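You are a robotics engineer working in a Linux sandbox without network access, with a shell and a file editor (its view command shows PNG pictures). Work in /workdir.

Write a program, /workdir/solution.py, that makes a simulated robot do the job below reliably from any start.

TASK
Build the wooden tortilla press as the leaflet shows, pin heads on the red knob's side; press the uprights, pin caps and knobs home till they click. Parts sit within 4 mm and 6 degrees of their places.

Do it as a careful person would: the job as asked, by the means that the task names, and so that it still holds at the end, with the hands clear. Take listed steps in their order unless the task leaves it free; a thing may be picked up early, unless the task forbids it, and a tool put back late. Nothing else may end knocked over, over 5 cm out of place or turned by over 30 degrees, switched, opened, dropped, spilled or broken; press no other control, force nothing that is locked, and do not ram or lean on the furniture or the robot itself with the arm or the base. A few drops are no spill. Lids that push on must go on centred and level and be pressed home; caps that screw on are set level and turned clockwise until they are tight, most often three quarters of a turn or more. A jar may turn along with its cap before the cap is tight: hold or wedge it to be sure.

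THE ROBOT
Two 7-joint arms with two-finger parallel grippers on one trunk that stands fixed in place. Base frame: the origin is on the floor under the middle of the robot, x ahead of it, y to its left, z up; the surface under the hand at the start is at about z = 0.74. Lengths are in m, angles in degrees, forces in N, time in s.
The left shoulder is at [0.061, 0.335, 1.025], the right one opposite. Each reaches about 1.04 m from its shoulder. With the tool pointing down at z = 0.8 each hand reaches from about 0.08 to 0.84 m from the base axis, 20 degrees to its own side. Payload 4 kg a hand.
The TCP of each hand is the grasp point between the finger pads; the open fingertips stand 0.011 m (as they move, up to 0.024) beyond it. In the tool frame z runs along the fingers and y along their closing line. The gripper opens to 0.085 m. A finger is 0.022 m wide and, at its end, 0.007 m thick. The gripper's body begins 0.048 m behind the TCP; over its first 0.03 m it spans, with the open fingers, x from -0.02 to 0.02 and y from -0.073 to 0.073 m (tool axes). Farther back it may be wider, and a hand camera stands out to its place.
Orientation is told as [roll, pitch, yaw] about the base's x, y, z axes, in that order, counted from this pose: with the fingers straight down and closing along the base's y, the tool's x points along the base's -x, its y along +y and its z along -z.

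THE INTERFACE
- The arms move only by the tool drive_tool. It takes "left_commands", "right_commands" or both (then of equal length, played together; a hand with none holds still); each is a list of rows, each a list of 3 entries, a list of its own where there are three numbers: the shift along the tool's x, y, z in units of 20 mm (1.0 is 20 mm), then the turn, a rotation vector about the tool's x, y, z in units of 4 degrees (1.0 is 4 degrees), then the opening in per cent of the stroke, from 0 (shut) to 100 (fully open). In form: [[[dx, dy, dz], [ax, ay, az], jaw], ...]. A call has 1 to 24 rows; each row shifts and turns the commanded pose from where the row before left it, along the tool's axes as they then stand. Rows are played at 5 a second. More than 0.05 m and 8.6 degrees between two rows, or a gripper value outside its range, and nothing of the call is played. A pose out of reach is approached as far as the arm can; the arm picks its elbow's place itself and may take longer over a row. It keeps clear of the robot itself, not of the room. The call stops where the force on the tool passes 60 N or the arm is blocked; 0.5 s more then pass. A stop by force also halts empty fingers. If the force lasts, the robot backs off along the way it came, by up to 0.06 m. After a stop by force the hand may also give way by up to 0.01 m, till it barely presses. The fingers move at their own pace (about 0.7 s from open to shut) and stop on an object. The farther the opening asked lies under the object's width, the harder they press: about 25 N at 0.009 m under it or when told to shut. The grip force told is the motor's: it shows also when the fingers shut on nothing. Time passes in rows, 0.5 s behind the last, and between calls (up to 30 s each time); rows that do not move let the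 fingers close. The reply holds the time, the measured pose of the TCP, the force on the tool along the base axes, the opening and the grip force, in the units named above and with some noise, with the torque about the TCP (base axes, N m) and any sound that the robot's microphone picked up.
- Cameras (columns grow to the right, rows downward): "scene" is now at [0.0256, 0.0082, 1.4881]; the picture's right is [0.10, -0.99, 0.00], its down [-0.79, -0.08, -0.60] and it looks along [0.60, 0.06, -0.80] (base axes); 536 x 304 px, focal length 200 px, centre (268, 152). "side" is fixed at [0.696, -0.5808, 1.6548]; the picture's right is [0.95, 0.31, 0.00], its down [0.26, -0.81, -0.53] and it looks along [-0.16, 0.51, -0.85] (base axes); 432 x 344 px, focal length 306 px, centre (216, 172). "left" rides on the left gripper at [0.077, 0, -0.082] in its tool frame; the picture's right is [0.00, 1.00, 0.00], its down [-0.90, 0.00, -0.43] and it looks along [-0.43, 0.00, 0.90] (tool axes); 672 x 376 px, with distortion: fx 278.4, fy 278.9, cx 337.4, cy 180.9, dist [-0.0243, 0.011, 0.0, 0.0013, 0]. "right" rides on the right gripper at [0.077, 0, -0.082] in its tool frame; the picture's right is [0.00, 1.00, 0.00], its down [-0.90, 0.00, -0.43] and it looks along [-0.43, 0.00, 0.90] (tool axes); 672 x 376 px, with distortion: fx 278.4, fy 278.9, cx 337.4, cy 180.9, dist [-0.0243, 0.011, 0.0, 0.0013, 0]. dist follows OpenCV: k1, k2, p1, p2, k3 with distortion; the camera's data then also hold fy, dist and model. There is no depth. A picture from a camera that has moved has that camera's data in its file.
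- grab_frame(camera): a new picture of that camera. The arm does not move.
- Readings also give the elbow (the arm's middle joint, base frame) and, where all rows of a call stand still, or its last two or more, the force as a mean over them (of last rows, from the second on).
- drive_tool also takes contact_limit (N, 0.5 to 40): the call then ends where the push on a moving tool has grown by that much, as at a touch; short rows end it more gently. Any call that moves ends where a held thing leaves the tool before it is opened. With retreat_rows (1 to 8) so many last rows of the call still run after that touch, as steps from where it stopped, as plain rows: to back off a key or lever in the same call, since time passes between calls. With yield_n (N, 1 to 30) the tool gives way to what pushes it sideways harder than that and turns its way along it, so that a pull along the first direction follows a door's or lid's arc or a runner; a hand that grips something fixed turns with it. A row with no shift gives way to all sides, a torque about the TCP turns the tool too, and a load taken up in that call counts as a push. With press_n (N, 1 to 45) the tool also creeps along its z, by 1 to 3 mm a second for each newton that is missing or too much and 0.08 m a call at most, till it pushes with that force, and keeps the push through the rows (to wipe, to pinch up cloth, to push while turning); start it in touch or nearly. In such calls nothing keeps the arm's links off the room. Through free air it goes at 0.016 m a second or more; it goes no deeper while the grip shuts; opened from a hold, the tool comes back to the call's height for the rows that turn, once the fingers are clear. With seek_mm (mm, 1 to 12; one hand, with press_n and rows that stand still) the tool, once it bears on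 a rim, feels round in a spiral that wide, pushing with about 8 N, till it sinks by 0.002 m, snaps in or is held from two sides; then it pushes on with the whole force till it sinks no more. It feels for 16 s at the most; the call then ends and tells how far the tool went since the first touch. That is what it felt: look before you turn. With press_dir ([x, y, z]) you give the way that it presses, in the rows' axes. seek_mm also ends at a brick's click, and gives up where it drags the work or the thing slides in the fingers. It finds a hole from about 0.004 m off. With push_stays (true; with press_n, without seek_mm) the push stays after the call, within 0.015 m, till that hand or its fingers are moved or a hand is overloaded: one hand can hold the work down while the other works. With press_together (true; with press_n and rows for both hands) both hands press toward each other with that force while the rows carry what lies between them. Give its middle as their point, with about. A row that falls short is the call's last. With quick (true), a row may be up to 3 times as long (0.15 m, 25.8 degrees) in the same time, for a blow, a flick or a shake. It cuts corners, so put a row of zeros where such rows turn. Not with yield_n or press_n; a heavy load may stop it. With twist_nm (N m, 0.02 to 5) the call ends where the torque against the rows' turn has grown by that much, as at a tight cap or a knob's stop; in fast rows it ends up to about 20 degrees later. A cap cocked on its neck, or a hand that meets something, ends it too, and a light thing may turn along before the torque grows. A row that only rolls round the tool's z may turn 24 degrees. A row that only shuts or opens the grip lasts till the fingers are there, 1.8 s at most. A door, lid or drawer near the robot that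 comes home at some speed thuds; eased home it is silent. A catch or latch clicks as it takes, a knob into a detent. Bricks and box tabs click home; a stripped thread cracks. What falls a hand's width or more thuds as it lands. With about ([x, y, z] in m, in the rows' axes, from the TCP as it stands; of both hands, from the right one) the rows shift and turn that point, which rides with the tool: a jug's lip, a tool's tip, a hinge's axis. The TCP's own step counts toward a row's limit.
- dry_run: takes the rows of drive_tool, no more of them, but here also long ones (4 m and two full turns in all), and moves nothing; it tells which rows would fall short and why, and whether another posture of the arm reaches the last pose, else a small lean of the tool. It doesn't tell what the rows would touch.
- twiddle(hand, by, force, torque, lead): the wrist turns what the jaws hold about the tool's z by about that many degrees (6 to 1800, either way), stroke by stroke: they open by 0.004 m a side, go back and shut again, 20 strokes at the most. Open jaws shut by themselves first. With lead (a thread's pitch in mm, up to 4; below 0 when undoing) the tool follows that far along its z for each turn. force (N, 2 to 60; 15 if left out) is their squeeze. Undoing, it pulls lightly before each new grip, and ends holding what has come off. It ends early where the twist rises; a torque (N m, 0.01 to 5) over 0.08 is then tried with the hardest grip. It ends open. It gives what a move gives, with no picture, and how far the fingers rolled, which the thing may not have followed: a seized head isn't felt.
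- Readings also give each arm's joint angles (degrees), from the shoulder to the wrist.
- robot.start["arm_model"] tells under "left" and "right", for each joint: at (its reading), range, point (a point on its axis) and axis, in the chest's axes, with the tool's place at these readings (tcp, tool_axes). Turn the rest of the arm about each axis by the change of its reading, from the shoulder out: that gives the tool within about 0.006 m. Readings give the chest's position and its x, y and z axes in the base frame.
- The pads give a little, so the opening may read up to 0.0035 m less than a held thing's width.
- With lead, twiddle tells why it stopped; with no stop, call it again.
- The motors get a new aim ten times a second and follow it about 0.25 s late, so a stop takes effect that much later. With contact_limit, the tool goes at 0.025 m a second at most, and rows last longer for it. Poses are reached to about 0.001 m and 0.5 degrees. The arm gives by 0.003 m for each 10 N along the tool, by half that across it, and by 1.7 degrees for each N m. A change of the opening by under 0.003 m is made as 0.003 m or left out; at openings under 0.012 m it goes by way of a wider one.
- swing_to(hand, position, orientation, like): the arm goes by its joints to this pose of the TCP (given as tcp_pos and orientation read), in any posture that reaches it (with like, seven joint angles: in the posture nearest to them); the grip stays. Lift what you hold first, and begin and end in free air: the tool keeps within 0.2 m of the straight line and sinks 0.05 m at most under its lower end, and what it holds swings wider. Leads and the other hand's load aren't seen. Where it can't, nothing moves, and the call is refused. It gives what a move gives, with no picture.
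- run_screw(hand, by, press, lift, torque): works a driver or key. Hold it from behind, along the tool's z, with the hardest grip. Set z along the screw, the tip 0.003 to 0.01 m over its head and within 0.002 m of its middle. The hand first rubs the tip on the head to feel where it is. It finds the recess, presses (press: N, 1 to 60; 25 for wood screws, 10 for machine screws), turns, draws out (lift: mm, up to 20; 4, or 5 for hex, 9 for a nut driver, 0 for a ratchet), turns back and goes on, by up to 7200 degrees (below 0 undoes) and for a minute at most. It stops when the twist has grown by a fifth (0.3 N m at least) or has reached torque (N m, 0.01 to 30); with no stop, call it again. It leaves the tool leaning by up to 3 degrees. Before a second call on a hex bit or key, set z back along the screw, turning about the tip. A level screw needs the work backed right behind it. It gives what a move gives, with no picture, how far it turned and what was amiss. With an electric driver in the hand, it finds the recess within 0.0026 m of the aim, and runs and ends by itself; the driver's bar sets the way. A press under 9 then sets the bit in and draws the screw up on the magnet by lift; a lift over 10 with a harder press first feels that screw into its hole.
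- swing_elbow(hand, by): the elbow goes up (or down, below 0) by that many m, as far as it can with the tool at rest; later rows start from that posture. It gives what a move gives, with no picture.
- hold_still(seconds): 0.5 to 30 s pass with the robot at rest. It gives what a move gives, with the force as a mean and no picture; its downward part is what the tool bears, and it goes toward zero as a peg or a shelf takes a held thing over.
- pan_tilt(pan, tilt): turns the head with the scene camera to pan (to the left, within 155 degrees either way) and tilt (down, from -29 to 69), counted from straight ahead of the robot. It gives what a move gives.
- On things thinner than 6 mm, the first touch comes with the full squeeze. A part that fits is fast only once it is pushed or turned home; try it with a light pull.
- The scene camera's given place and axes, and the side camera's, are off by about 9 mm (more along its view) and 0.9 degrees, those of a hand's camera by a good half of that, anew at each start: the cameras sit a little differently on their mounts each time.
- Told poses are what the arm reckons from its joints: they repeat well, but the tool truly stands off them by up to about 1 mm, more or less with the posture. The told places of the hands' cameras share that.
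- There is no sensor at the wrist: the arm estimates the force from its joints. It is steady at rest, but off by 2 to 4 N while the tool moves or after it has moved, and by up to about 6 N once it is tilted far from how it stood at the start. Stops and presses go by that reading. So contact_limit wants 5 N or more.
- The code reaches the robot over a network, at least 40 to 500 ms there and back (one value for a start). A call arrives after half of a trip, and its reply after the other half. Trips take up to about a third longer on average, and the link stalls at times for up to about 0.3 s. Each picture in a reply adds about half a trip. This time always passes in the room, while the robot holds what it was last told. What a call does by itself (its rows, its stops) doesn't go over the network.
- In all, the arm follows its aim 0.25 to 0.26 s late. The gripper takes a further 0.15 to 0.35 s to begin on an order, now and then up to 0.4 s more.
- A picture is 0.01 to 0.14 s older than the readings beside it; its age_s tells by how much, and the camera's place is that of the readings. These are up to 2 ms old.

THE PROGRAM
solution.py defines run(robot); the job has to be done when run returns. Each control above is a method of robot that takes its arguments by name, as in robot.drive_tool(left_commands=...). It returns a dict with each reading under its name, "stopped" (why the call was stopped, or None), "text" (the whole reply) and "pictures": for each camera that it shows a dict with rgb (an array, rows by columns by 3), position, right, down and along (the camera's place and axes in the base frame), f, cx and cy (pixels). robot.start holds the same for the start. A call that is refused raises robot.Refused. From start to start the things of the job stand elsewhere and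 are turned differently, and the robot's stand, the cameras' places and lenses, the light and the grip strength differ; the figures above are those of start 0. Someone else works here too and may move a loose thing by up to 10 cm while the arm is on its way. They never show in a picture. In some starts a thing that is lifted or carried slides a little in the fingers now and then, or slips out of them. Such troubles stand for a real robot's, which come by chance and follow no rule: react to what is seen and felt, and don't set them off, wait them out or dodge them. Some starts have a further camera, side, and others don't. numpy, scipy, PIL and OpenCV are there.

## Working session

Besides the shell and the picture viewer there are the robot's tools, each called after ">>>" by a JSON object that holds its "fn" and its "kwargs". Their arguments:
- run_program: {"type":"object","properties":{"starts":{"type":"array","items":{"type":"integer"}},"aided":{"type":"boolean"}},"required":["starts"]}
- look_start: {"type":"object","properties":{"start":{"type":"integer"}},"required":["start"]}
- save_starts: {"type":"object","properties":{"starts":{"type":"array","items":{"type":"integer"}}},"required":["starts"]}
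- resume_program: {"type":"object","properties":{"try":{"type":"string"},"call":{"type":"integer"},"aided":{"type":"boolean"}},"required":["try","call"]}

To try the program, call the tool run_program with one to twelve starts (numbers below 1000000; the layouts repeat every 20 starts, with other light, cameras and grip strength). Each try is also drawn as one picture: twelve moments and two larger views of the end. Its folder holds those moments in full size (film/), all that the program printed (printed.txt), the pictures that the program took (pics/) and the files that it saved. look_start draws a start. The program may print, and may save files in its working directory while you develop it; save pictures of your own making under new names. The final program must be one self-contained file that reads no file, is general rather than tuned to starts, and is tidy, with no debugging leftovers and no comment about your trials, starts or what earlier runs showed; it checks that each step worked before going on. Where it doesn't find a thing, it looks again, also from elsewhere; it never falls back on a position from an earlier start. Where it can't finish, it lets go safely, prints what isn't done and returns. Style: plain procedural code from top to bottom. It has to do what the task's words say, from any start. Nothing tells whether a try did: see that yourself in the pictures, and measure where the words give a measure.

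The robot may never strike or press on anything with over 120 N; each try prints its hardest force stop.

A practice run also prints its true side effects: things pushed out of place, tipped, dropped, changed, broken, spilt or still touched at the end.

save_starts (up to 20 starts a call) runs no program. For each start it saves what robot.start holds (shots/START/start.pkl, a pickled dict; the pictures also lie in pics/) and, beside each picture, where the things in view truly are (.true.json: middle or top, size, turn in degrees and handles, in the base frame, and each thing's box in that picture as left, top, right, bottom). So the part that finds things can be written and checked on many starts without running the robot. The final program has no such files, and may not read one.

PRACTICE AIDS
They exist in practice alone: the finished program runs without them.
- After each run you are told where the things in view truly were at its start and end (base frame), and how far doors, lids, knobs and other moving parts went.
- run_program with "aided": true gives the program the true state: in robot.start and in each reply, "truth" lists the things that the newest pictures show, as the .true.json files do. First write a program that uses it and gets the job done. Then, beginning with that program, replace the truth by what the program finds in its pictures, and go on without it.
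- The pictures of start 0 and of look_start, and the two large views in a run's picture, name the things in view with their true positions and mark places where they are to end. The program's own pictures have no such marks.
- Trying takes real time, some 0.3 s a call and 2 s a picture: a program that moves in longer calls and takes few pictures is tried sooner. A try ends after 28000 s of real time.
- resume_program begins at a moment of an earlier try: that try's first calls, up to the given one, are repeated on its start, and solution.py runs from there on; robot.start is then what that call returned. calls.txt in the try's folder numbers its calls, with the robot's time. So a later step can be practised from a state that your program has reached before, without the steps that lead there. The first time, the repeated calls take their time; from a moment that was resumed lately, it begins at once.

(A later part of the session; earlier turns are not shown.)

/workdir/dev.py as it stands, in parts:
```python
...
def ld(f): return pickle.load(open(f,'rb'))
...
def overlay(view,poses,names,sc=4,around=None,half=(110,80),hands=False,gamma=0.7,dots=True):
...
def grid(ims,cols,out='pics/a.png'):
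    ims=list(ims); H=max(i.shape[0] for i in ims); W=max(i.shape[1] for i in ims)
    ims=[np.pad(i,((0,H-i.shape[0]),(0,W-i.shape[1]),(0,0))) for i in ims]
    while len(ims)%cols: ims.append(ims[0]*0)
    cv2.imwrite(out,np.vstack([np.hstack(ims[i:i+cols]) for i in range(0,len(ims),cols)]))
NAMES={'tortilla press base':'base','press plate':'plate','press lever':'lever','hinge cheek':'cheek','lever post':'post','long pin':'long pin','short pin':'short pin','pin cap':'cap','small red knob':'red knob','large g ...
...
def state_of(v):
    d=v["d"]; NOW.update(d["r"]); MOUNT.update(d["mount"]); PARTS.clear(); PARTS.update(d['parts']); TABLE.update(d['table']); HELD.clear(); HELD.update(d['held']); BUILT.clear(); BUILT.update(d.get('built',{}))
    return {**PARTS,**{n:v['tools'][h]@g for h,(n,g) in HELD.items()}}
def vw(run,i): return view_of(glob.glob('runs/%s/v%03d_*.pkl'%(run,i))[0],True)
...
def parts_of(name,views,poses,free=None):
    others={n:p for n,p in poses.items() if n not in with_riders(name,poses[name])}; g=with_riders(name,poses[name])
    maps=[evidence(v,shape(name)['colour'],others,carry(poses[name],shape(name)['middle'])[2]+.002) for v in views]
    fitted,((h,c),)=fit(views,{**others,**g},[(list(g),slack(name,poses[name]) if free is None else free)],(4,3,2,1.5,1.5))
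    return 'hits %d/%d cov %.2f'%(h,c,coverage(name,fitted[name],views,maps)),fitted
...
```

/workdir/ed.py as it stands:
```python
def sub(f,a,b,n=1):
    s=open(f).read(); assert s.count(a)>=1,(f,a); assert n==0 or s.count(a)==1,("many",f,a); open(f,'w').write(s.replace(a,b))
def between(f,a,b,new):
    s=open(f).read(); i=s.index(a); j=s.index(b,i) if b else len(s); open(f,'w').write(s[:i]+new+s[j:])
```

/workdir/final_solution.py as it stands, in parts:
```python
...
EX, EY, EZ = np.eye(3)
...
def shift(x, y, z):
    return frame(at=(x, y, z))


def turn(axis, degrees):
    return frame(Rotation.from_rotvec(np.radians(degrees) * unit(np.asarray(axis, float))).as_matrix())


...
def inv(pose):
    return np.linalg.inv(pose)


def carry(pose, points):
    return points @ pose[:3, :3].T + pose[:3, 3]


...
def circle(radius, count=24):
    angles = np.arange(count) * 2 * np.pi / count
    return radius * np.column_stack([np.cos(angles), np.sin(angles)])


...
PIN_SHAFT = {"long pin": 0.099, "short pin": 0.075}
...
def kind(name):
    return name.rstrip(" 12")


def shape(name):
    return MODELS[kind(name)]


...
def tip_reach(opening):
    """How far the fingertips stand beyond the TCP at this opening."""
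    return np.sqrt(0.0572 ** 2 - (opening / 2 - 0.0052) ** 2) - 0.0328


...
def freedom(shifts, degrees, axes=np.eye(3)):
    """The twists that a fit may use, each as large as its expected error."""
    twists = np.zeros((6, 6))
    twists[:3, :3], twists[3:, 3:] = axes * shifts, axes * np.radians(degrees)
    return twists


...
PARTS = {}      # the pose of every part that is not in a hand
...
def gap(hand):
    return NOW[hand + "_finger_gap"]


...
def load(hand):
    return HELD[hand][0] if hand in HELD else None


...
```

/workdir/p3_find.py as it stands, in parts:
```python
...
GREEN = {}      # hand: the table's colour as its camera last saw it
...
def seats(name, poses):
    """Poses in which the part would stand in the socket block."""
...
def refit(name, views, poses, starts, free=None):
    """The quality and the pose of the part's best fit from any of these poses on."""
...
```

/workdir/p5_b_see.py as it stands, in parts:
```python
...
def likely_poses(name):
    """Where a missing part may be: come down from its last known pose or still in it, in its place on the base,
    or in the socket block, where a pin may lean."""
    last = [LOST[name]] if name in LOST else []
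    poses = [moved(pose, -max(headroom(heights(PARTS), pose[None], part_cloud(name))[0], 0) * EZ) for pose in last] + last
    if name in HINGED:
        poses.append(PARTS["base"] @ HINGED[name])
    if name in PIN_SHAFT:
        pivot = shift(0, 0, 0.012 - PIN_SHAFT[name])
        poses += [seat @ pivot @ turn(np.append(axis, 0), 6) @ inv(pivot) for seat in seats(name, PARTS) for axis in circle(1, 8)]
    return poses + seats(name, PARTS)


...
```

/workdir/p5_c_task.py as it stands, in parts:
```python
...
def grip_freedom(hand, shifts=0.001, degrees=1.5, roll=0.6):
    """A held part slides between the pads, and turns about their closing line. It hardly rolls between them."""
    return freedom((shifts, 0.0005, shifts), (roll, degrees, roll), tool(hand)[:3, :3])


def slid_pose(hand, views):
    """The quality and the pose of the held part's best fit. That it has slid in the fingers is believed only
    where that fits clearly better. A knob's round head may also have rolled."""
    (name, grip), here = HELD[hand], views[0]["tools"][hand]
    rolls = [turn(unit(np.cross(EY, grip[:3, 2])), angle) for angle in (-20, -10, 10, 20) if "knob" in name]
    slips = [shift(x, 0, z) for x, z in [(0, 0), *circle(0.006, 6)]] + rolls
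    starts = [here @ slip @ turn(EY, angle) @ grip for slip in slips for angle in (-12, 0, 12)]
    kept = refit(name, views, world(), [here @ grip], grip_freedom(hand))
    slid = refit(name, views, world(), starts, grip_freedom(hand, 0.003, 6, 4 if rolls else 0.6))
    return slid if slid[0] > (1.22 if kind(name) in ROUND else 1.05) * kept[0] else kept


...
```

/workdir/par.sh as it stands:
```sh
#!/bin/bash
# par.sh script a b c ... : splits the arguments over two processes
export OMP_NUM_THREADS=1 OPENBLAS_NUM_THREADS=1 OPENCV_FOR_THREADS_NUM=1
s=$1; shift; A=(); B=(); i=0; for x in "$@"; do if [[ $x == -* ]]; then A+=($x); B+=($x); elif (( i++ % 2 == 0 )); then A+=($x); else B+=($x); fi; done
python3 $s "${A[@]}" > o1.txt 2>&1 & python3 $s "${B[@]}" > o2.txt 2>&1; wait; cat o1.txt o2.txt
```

```bash
cd /workdir; cat > e.py <<'E'
from ed import *
sub('p5_c_task.py','''    starts = [here @ slip @ turn(EY, angle) @ grip for slip in slips for angle in (-12, 0, 12)]
''','''    pads = shift(0, 0, tip_reach(gap(hand)) - 0.009)
    starts = [here @ pads @ slip @ turn(EY, angle) @ inv(pads) @ grip for slip in slips for angle in (-12, 0, 12)]
''')
sub('p5_c_task.py','for angle in (-20, -10, 10, 20) if','for angle in (-24, -16, -8, 8, 16, 24) if')
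sub('p5_b_see.py','''        pivot = shift(0, 0, 0.012 - PIN_SHAFT[name])
        poses += [seat @ pivot @ turn(np.append(axis, 0), 6) @ inv(pivot) for seat in seats(name, PARTS) for axis in circle(1, 8)]
''','''        pivot, pins = shift(0, 0, 0.012 - PIN_SHAFT[name]), [PARTS[other] for other in PIN_SHAFT if other in PARTS]
        empty = [seat for seat in seats(name, PARTS) if all(np.linalg.norm((pin - seat)[:2, 3]) > 0.02 for pin in pins)]
        poses += [seat @ pivot @ turn(np.append(axis, 0), 6) @ inv(pivot) for seat in empty for axis in circle(1, 8)]
''')
E
python3 e.py; cat > q.py <<'E'
from dev import *
for run,ids in (('036_start201',[(119,),(120,),(121,),(122,123),(143,)]),('035_start79',[(149,),(150,),(151,152)])):
    GREEN.update(ld(sorted(glob.glob('runs/%s/ck*.pkl'%run))[0])['GREEN'])
    for i in ids:
        vs=[vw(run,k) for k in i]; W=state_of(vs[0]); h=vs[0]['hand']; n=load(h); t=time.time()
        q0=refit(n,vs,W,[W[n]],grip_freedom(h))[0]; q,p=slid_pose(h,vs)
        T=[x for x in vs[0]['d']['r']['truth'] if NAMES.get(x['name'])==n][0]
        print(run,i,n,'%.2f -> %.2f'%(q0,q),'err',((carry(p,shape(n)['middle'])-T['centre'])*1000).round(1),'tilt %.0f/%d'%(np.degrees(np.arccos(p[2,2])),T['tilt']),'%.1fs'%(time.time()-t))
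E
python3 q.py
cat > t65.py <<'E'
"all two-view grip checks: error of the result against the truth"
from dev import *
import re
for d in sys.argv[1:]:
    log=open(d+'/log.txt').read()
    GREEN.update(ld(sorted(glob.glob(d+'/ck*.pkl'))[0])['GREEN'])
    for m in re.finditer(r'\] (?:grip )?across [^\n]* (\d+)\n',log):
        k=int(m.group(1)); vs=[vw(d[5:],k-1),vw(d[5:],k)]; W=state_of(vs[0]); h=vs[0]['hand']; n=load(h)
        if n is None: continue
        q0,p0=refit(n,vs,W,[W[n]],grip_freedom(h)); q,p=slid_pose(h,vs)
        T=[x for v in vs for x in v['d']['r']['truth'] if NAMES.get(x['name'])==kind(n)]
        if not T: continue
        T=min(T,key=lambda x:np.linalg.norm(carry(p,shape(n)['middle'])-x['centre']))
        f=lambda p:'%.1f mm %.0f deg'%(1000*np.linalg.norm(carry(p,shape(n)['middle'])-T['centre']),np.degrees(np.arccos(min(p[2,2],1)))-T['tilt'])
        print(d[5:],k,n,'%.2f -> %.2f'%(q0,q),f(p0),'->',f(p) if q>q0 else 'kept',flush=True)
E
./par.sh t65.py runs/03[3-6]_start* > t65.txt; grep -c kept t65.txt; grep -v kept t65.txt
```

```text
036_start201 (119,) green knob 0.62 -> 0.62 err [-0.2 -0.9  0.3] tilt 1/0 1.2s
036_start201 (120,) green knob 0.18 -> 0.50 err [-1.8 -1.3 -0.5] tilt 17/18 1.1s
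036_start201 (121,) green knob 0.19 -> 0.64 err [-1.3 -1.6  0. ] tilt 17/18 1.1s
036_start201 (122, 123) green knob 0.30 -> 0.63 err [-0.1 -0.5 -0.3] tilt 17/18 1.8s
036_start201 (143,) green knob 0.61 -> 0.83 err [ 0.1 -0.7  2.6] tilt 11/1 1.3s
035_start79 (149,) red knob 0.67 -> 0.82 err [-0.5 -1.  -0.4] tilt 3/0 1.1s
035_start79 (150,) red knob 0.28 -> 0.72 err [-0.3 -1.2 -1.2] tilt 14/14 0.8s
035_start79 (151, 152) red knob 0.27 -> 0.58 err [0.5 0.7 0.3] tilt 21/14 1.5s
75
033_start60 57 plate 0.48 -> 0.63 1.6 mm -1 deg -> 0.8 mm -0 deg
033_start62 39 cheek 2 0.57 -> 0.60 1.7 mm 1 deg -> 2.1 mm 1 deg
033_start62 45 plate 0.34 -> 0.56 3.2 mm -1 deg -> 0.4 mm -0 deg
033_start64 64 post 2 0.24 -> 0.41 19.5 mm -8 deg -> 13.3 mm -1 deg
033_start64 68 post 2 0.63 -> 0.89 5.3 mm -0 deg -> 1.0 mm 0 deg
033_start64 108 post 1 0.72 -> 0.81 1.1 mm 0 deg -> 5.2 mm 1 deg
033_start66 35 plate 0.53 -> 0.59 1.6 mm -1 deg -> 0.6 mm -1 deg
033_start66 37 plate 0.49 -> 0.53 2.2 mm -1 deg -> 1.2 mm -1 deg
034_start73 85 post 2 0.66 -> 0.69 1.2 mm -1 deg -> 2.0 mm -1 deg
034_start76 47 long pin 0.44 -> 0.58 1.1 mm -1 deg -> 8.4 mm -9 deg
034_start80 47 cap 2 0.36 -> 0.62 0.8 mm 0 deg -> 0.5 mm 7 deg
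034_start82 90 post 1 0.70 -> 0.80 1.7 mm -0 deg -> 1.0 mm -0 deg
035_start79 152 red knob 0.27 -> 0.58 2.3 mm -14 deg -> 0.9 mm 7 deg
036_start201 93 post 1 0.43 -> 0.65 3.8 mm -4 deg -> 1.5 mm -1 deg
036_start201 123 green knob 0.30 -> 0.63 2.2 mm -18 deg -> 0.6 mm -1 deg
036_start211 16 cheek 1 0.46 -> 0.72 2.4 mm 1 deg -> 1.1 mm 1 deg
033_start61 104 short pin 0.29 -> 0.66 1.5 mm -3 deg -> 2.6 mm -4 deg
033_start65 33 cheek 1 0.68 -> 0.74 0.7 mm -2 deg -> 0.7 mm -0 deg
033_start68 65 red knob 0.38 -> 0.53 2.7 mm -13 deg -> 2.4 mm 5 deg
033_start68 79 post 2 0.22 -> 0.77 4.6 mm 3 deg -> 0.7 mm -1 deg
033_start68 84 post 2 0.65 -> 0.74 2.3 mm -0 deg -> 0.3 mm -0 deg
033_start75 73 post 1 0.32 -> 0.61 3.6 mm -6 deg -> 0.9 mm -0 deg
034_start72 50 plate 0.41 -> 0.72 4.2 mm -1 deg -> 2.4 mm 1 deg
034_start72 84 post 2 0.68 -> 0.80 2.4 mm -1 deg -> 0.7 mm -0 deg
034_start77 83 short pin 0.35 -> 0.62 0.3 mm -0 deg -> 3.8 mm 1 deg
034_start79 53 long pin 0.22 -> 0.80 6.6 mm -14 deg -> 2.5 mm -25 deg
034_start86 84 post 1 0.66 -> 0.80 3.6 mm 1 deg -> 0.9 mm 1 deg
034_start86 95 post 2 0.50 -> 0.81 3.7 mm -1 deg -> 0.7 mm 0 deg
036_start202 27 cheek 1 0.63 -> 0.67 0.8 mm 0 deg -> 1.4 mm 0 deg
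036_start210 50 long pin 0.35 -> 0.53 6.5 mm -14 deg -> 2.5 mm -24 deg
036_start210 74 red knob 0.49 -> 0.59 0.7 mm -1 deg -> 0.7 mm 1 deg
036_start210 82 post 1 0.64 -> 0.90 3.2 mm 0 deg -> 0.9 mm 0 deg
```

```bash
cd /workdir; for p in "034_start76 47" "034_start77 83" "033_start64 108" "034_start80 47" "033_start61 104" "036_start210 50"; do set -- $p; echo "== $1"; grep -B2 -A5 -E "across .* $2\$" runs/$1/log.txt | grep -v "^\S* \S*  " | sed -E 's/  +/ /g' | cut -c1-170; done
```

```text
== 034_start76
[294 476s/62] grip long pin 0.3912 [ 0.2 -0. 0.4] [ 0. -0.4 0. ]
[294 476s/63] grip again long pin 0.7055 [-2.7 0. 4. ] [0. 1. 0.]
[301 491s/64] grip across long pin 0.442 [0.3 0.2 0.2] [0. 0.3 0. ] 47
[301 491s/65] confirm base 0.6431 [1. 0.3]
[301 491s/65] sight 46 base err [0.8 1. 0.1] tilt 0/0 long pin err [ 0.9 -0.6 -0.6] tilt 89/90
[307 499s/65] grip long pin 0.5079 [-0.1 -0. 0.1] [-0. -0.6 -0. ]
[307 499s/65] grip again long pin 0.7491 [-2.9 -0.1 3.7] [-0.1 0.6 -0.1]
[314 514s/67] grip across long pin 0.4751 [ 0. -0. -0.1] [ 0.1 -0.6 0.1] 49
== 034_start77
[538 822s/94] grip short pin 0.5158 [-0.2 -0. 0.3] [-0. 0.1 -0. ]
[538 822s/94] grip again short pin 0.6568 [-1.8 -0.3 4.4] [ -0.1 -12.6 -0.1]
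[547 840s/96] grip across short pin 0.6234 [-0.9 -0.3 -3.4] [-0.1 -0.8 -0. ] 83
[547 840s/96] confirm base 0.7772 [0.8 0.1]
[547 840s/96] sight 82 base err [-0.4 -0.6 0.1] tilt 0/0 short pin err [-0.3 1.9 3.4] tilt 90/90
[553 848s/97] grip short pin 0.2591 [ 1.7 -0. 0.9] [-0. -1.4 -0. ]
[553 848s/97] grip again short pin 0.7043 [-1.2 -0. 6.2] [-0. -0.4 -0. ]
[562 867s/99] grip across short pin 0.6049 [1.8 0.1 0.7] [-0. -1.6 -0. ] 85
== 033_start64
[697 996s/109] felt [ 0.6 -0.3 16.3] [-0.1 0.4] [ 1. 0.2 -0.3]
[707 1010s/111] across post 1 0.8073 [123. 151. 682. 883.] [ 2. -0. -3.8] [-0.1 1. 0.1] [0.2 0.1] 108
[707 1010s/111] now [ 0.2 -0.4 25.8] [1. 0.4] base err [1.4 0.4 0.7] tilt 0/0 post 1 err [0.2 0.6 5.5] tilt 1/0
[711 1016s/111] felt [ 0.6 -0.3 21.3] [0.1 0.2] [0.6 0.7 2.3]
[712 1018s/111] pressed [ 0.5 -0.3 21.2] [0.3 0.2] [-0.3 1. 8.3]
== 034_start80
[303 524s/60] grip again cap 2 0.4923 [-5.5 -0. 5.3] [ 0. 3.4 -0. ]
[312 547s/62] grip across cap 2 0.6194 [-2.6 -0. -0.3] [ 0. 6.4 -0. ] 47
[312 547s/62] sight 46 cap 2 err [ 0.4 0.1 -0.2] tilt 6/0
[312 547s/62] bring cap 2 1.0898 0.03 47
[317 556s/62] grip cap 2 0.5625 [-0. -0. -0.] [-0. -0.1 0. ]
[317 556s/63] sight 48 cap 2 err [ 0.3 -0.1 -0.4] tilt 89/84
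[319 562s/63] poke long pin right 45 1.2939
== 033_start61
[684 1183s/105] grip short pin 0.4464 [0.1 0.1 0.1] [0. 0.1 0. ]
[684 1183s/105] grip again short pin 0.586 [1.5 0.1 0.6] [ 0. -12.9 0. ]
[693 1203s/107] grip across short pin 0.6612 [3. 0.3 0.6] [0.2 1.4 0.1] 104
[693 1203s/107] confirm base 0.6121 [0.9 0.5]
[693 1203s/107] sight 103 base err [-0.6 0.2 -0.3] tilt 0/0 short pin err [-0.3 0.9 -2.5] tilt 88/93
[701 1214s/108] grip short pin 0.4268 [-1. 0. -0.8] [0. 0.1 0. ]
[701 1214s/108] grip again short pin 0.6408 [-5.5 -0.3 1.2] [-0.1 -1.7 -0.1]
[710 1234s/110] grip across short pin 0.5339 [-1.7 0.2 0.1] [-0.1 1.8 -0. ] 106
== 036_start210
[304 514s/89] grip long pin 0.3748 [ 0.4 -0.2 -0.3] [ 0.1 -0.6 -0.1]
[304 514s/90] grip again long pin 0.7565 [-0.6 -0.1 3.1] [-0.2 -5.5 0.2]
[311 525s/92] grip across long pin 0.7993 [ 1. -0. 1.8] [-0.3 -6.1 0.2] 50
[316 533s/92] confirm long pin 0.5301 [1.5 0.4]
[316 533s/92] sight 51 long pin err [-0.9 0.2 0. ] tilt 86/94 
[316 533s/92] STEP 3 long pin
[316 533s/92] CHECKPOINT step
[316 533s/92] take long pin right cost 2.3534 lean 60 26 open 0.036 False
```

```bash
cd /workdir; cat > q.py <<'E'
from dev import *
ims=[]
for run,k in (('034_start76',47),('034_start77',83)):
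    GREEN.update(ld(sorted(glob.glob('runs/%s/ck*.pkl'%run))[0])['GREEN'])
    vs=[vw(run,k-1),vw(run,k)]; W=state_of(vs[0]); h=vs[0]['hand']; n=load(h)
    q0,p0=refit(n,vs,W,[W[n]],grip_freedom(h)); q,p=slid_pose(h,vs)
    for P in (p0,p):
        ims+=[overlay(v,{**W,n:P},[n],sc=2.4,around=carry(p0,shape(n)['middle']),half=(70,90)) for v in vs]
        print([parts_of(n,[v],{**W,n:P},freedom((1e-5,)*3,(.001,)*3))[0] for v in vs])
grid(ims,4)
E
python3 q.py
```

```text
['hits 25/46 cov 0.53', 'hits 67/135 cov 0.41']
['hits 29/40 cov 0.54', 'hits 88/142 cov 0.46']
['hits 25/40 cov 0.22', 'hits 40/108 cov 0.54']
['hits 12/40 cov 0.00', 'hits 89/109 cov 0.58']
```

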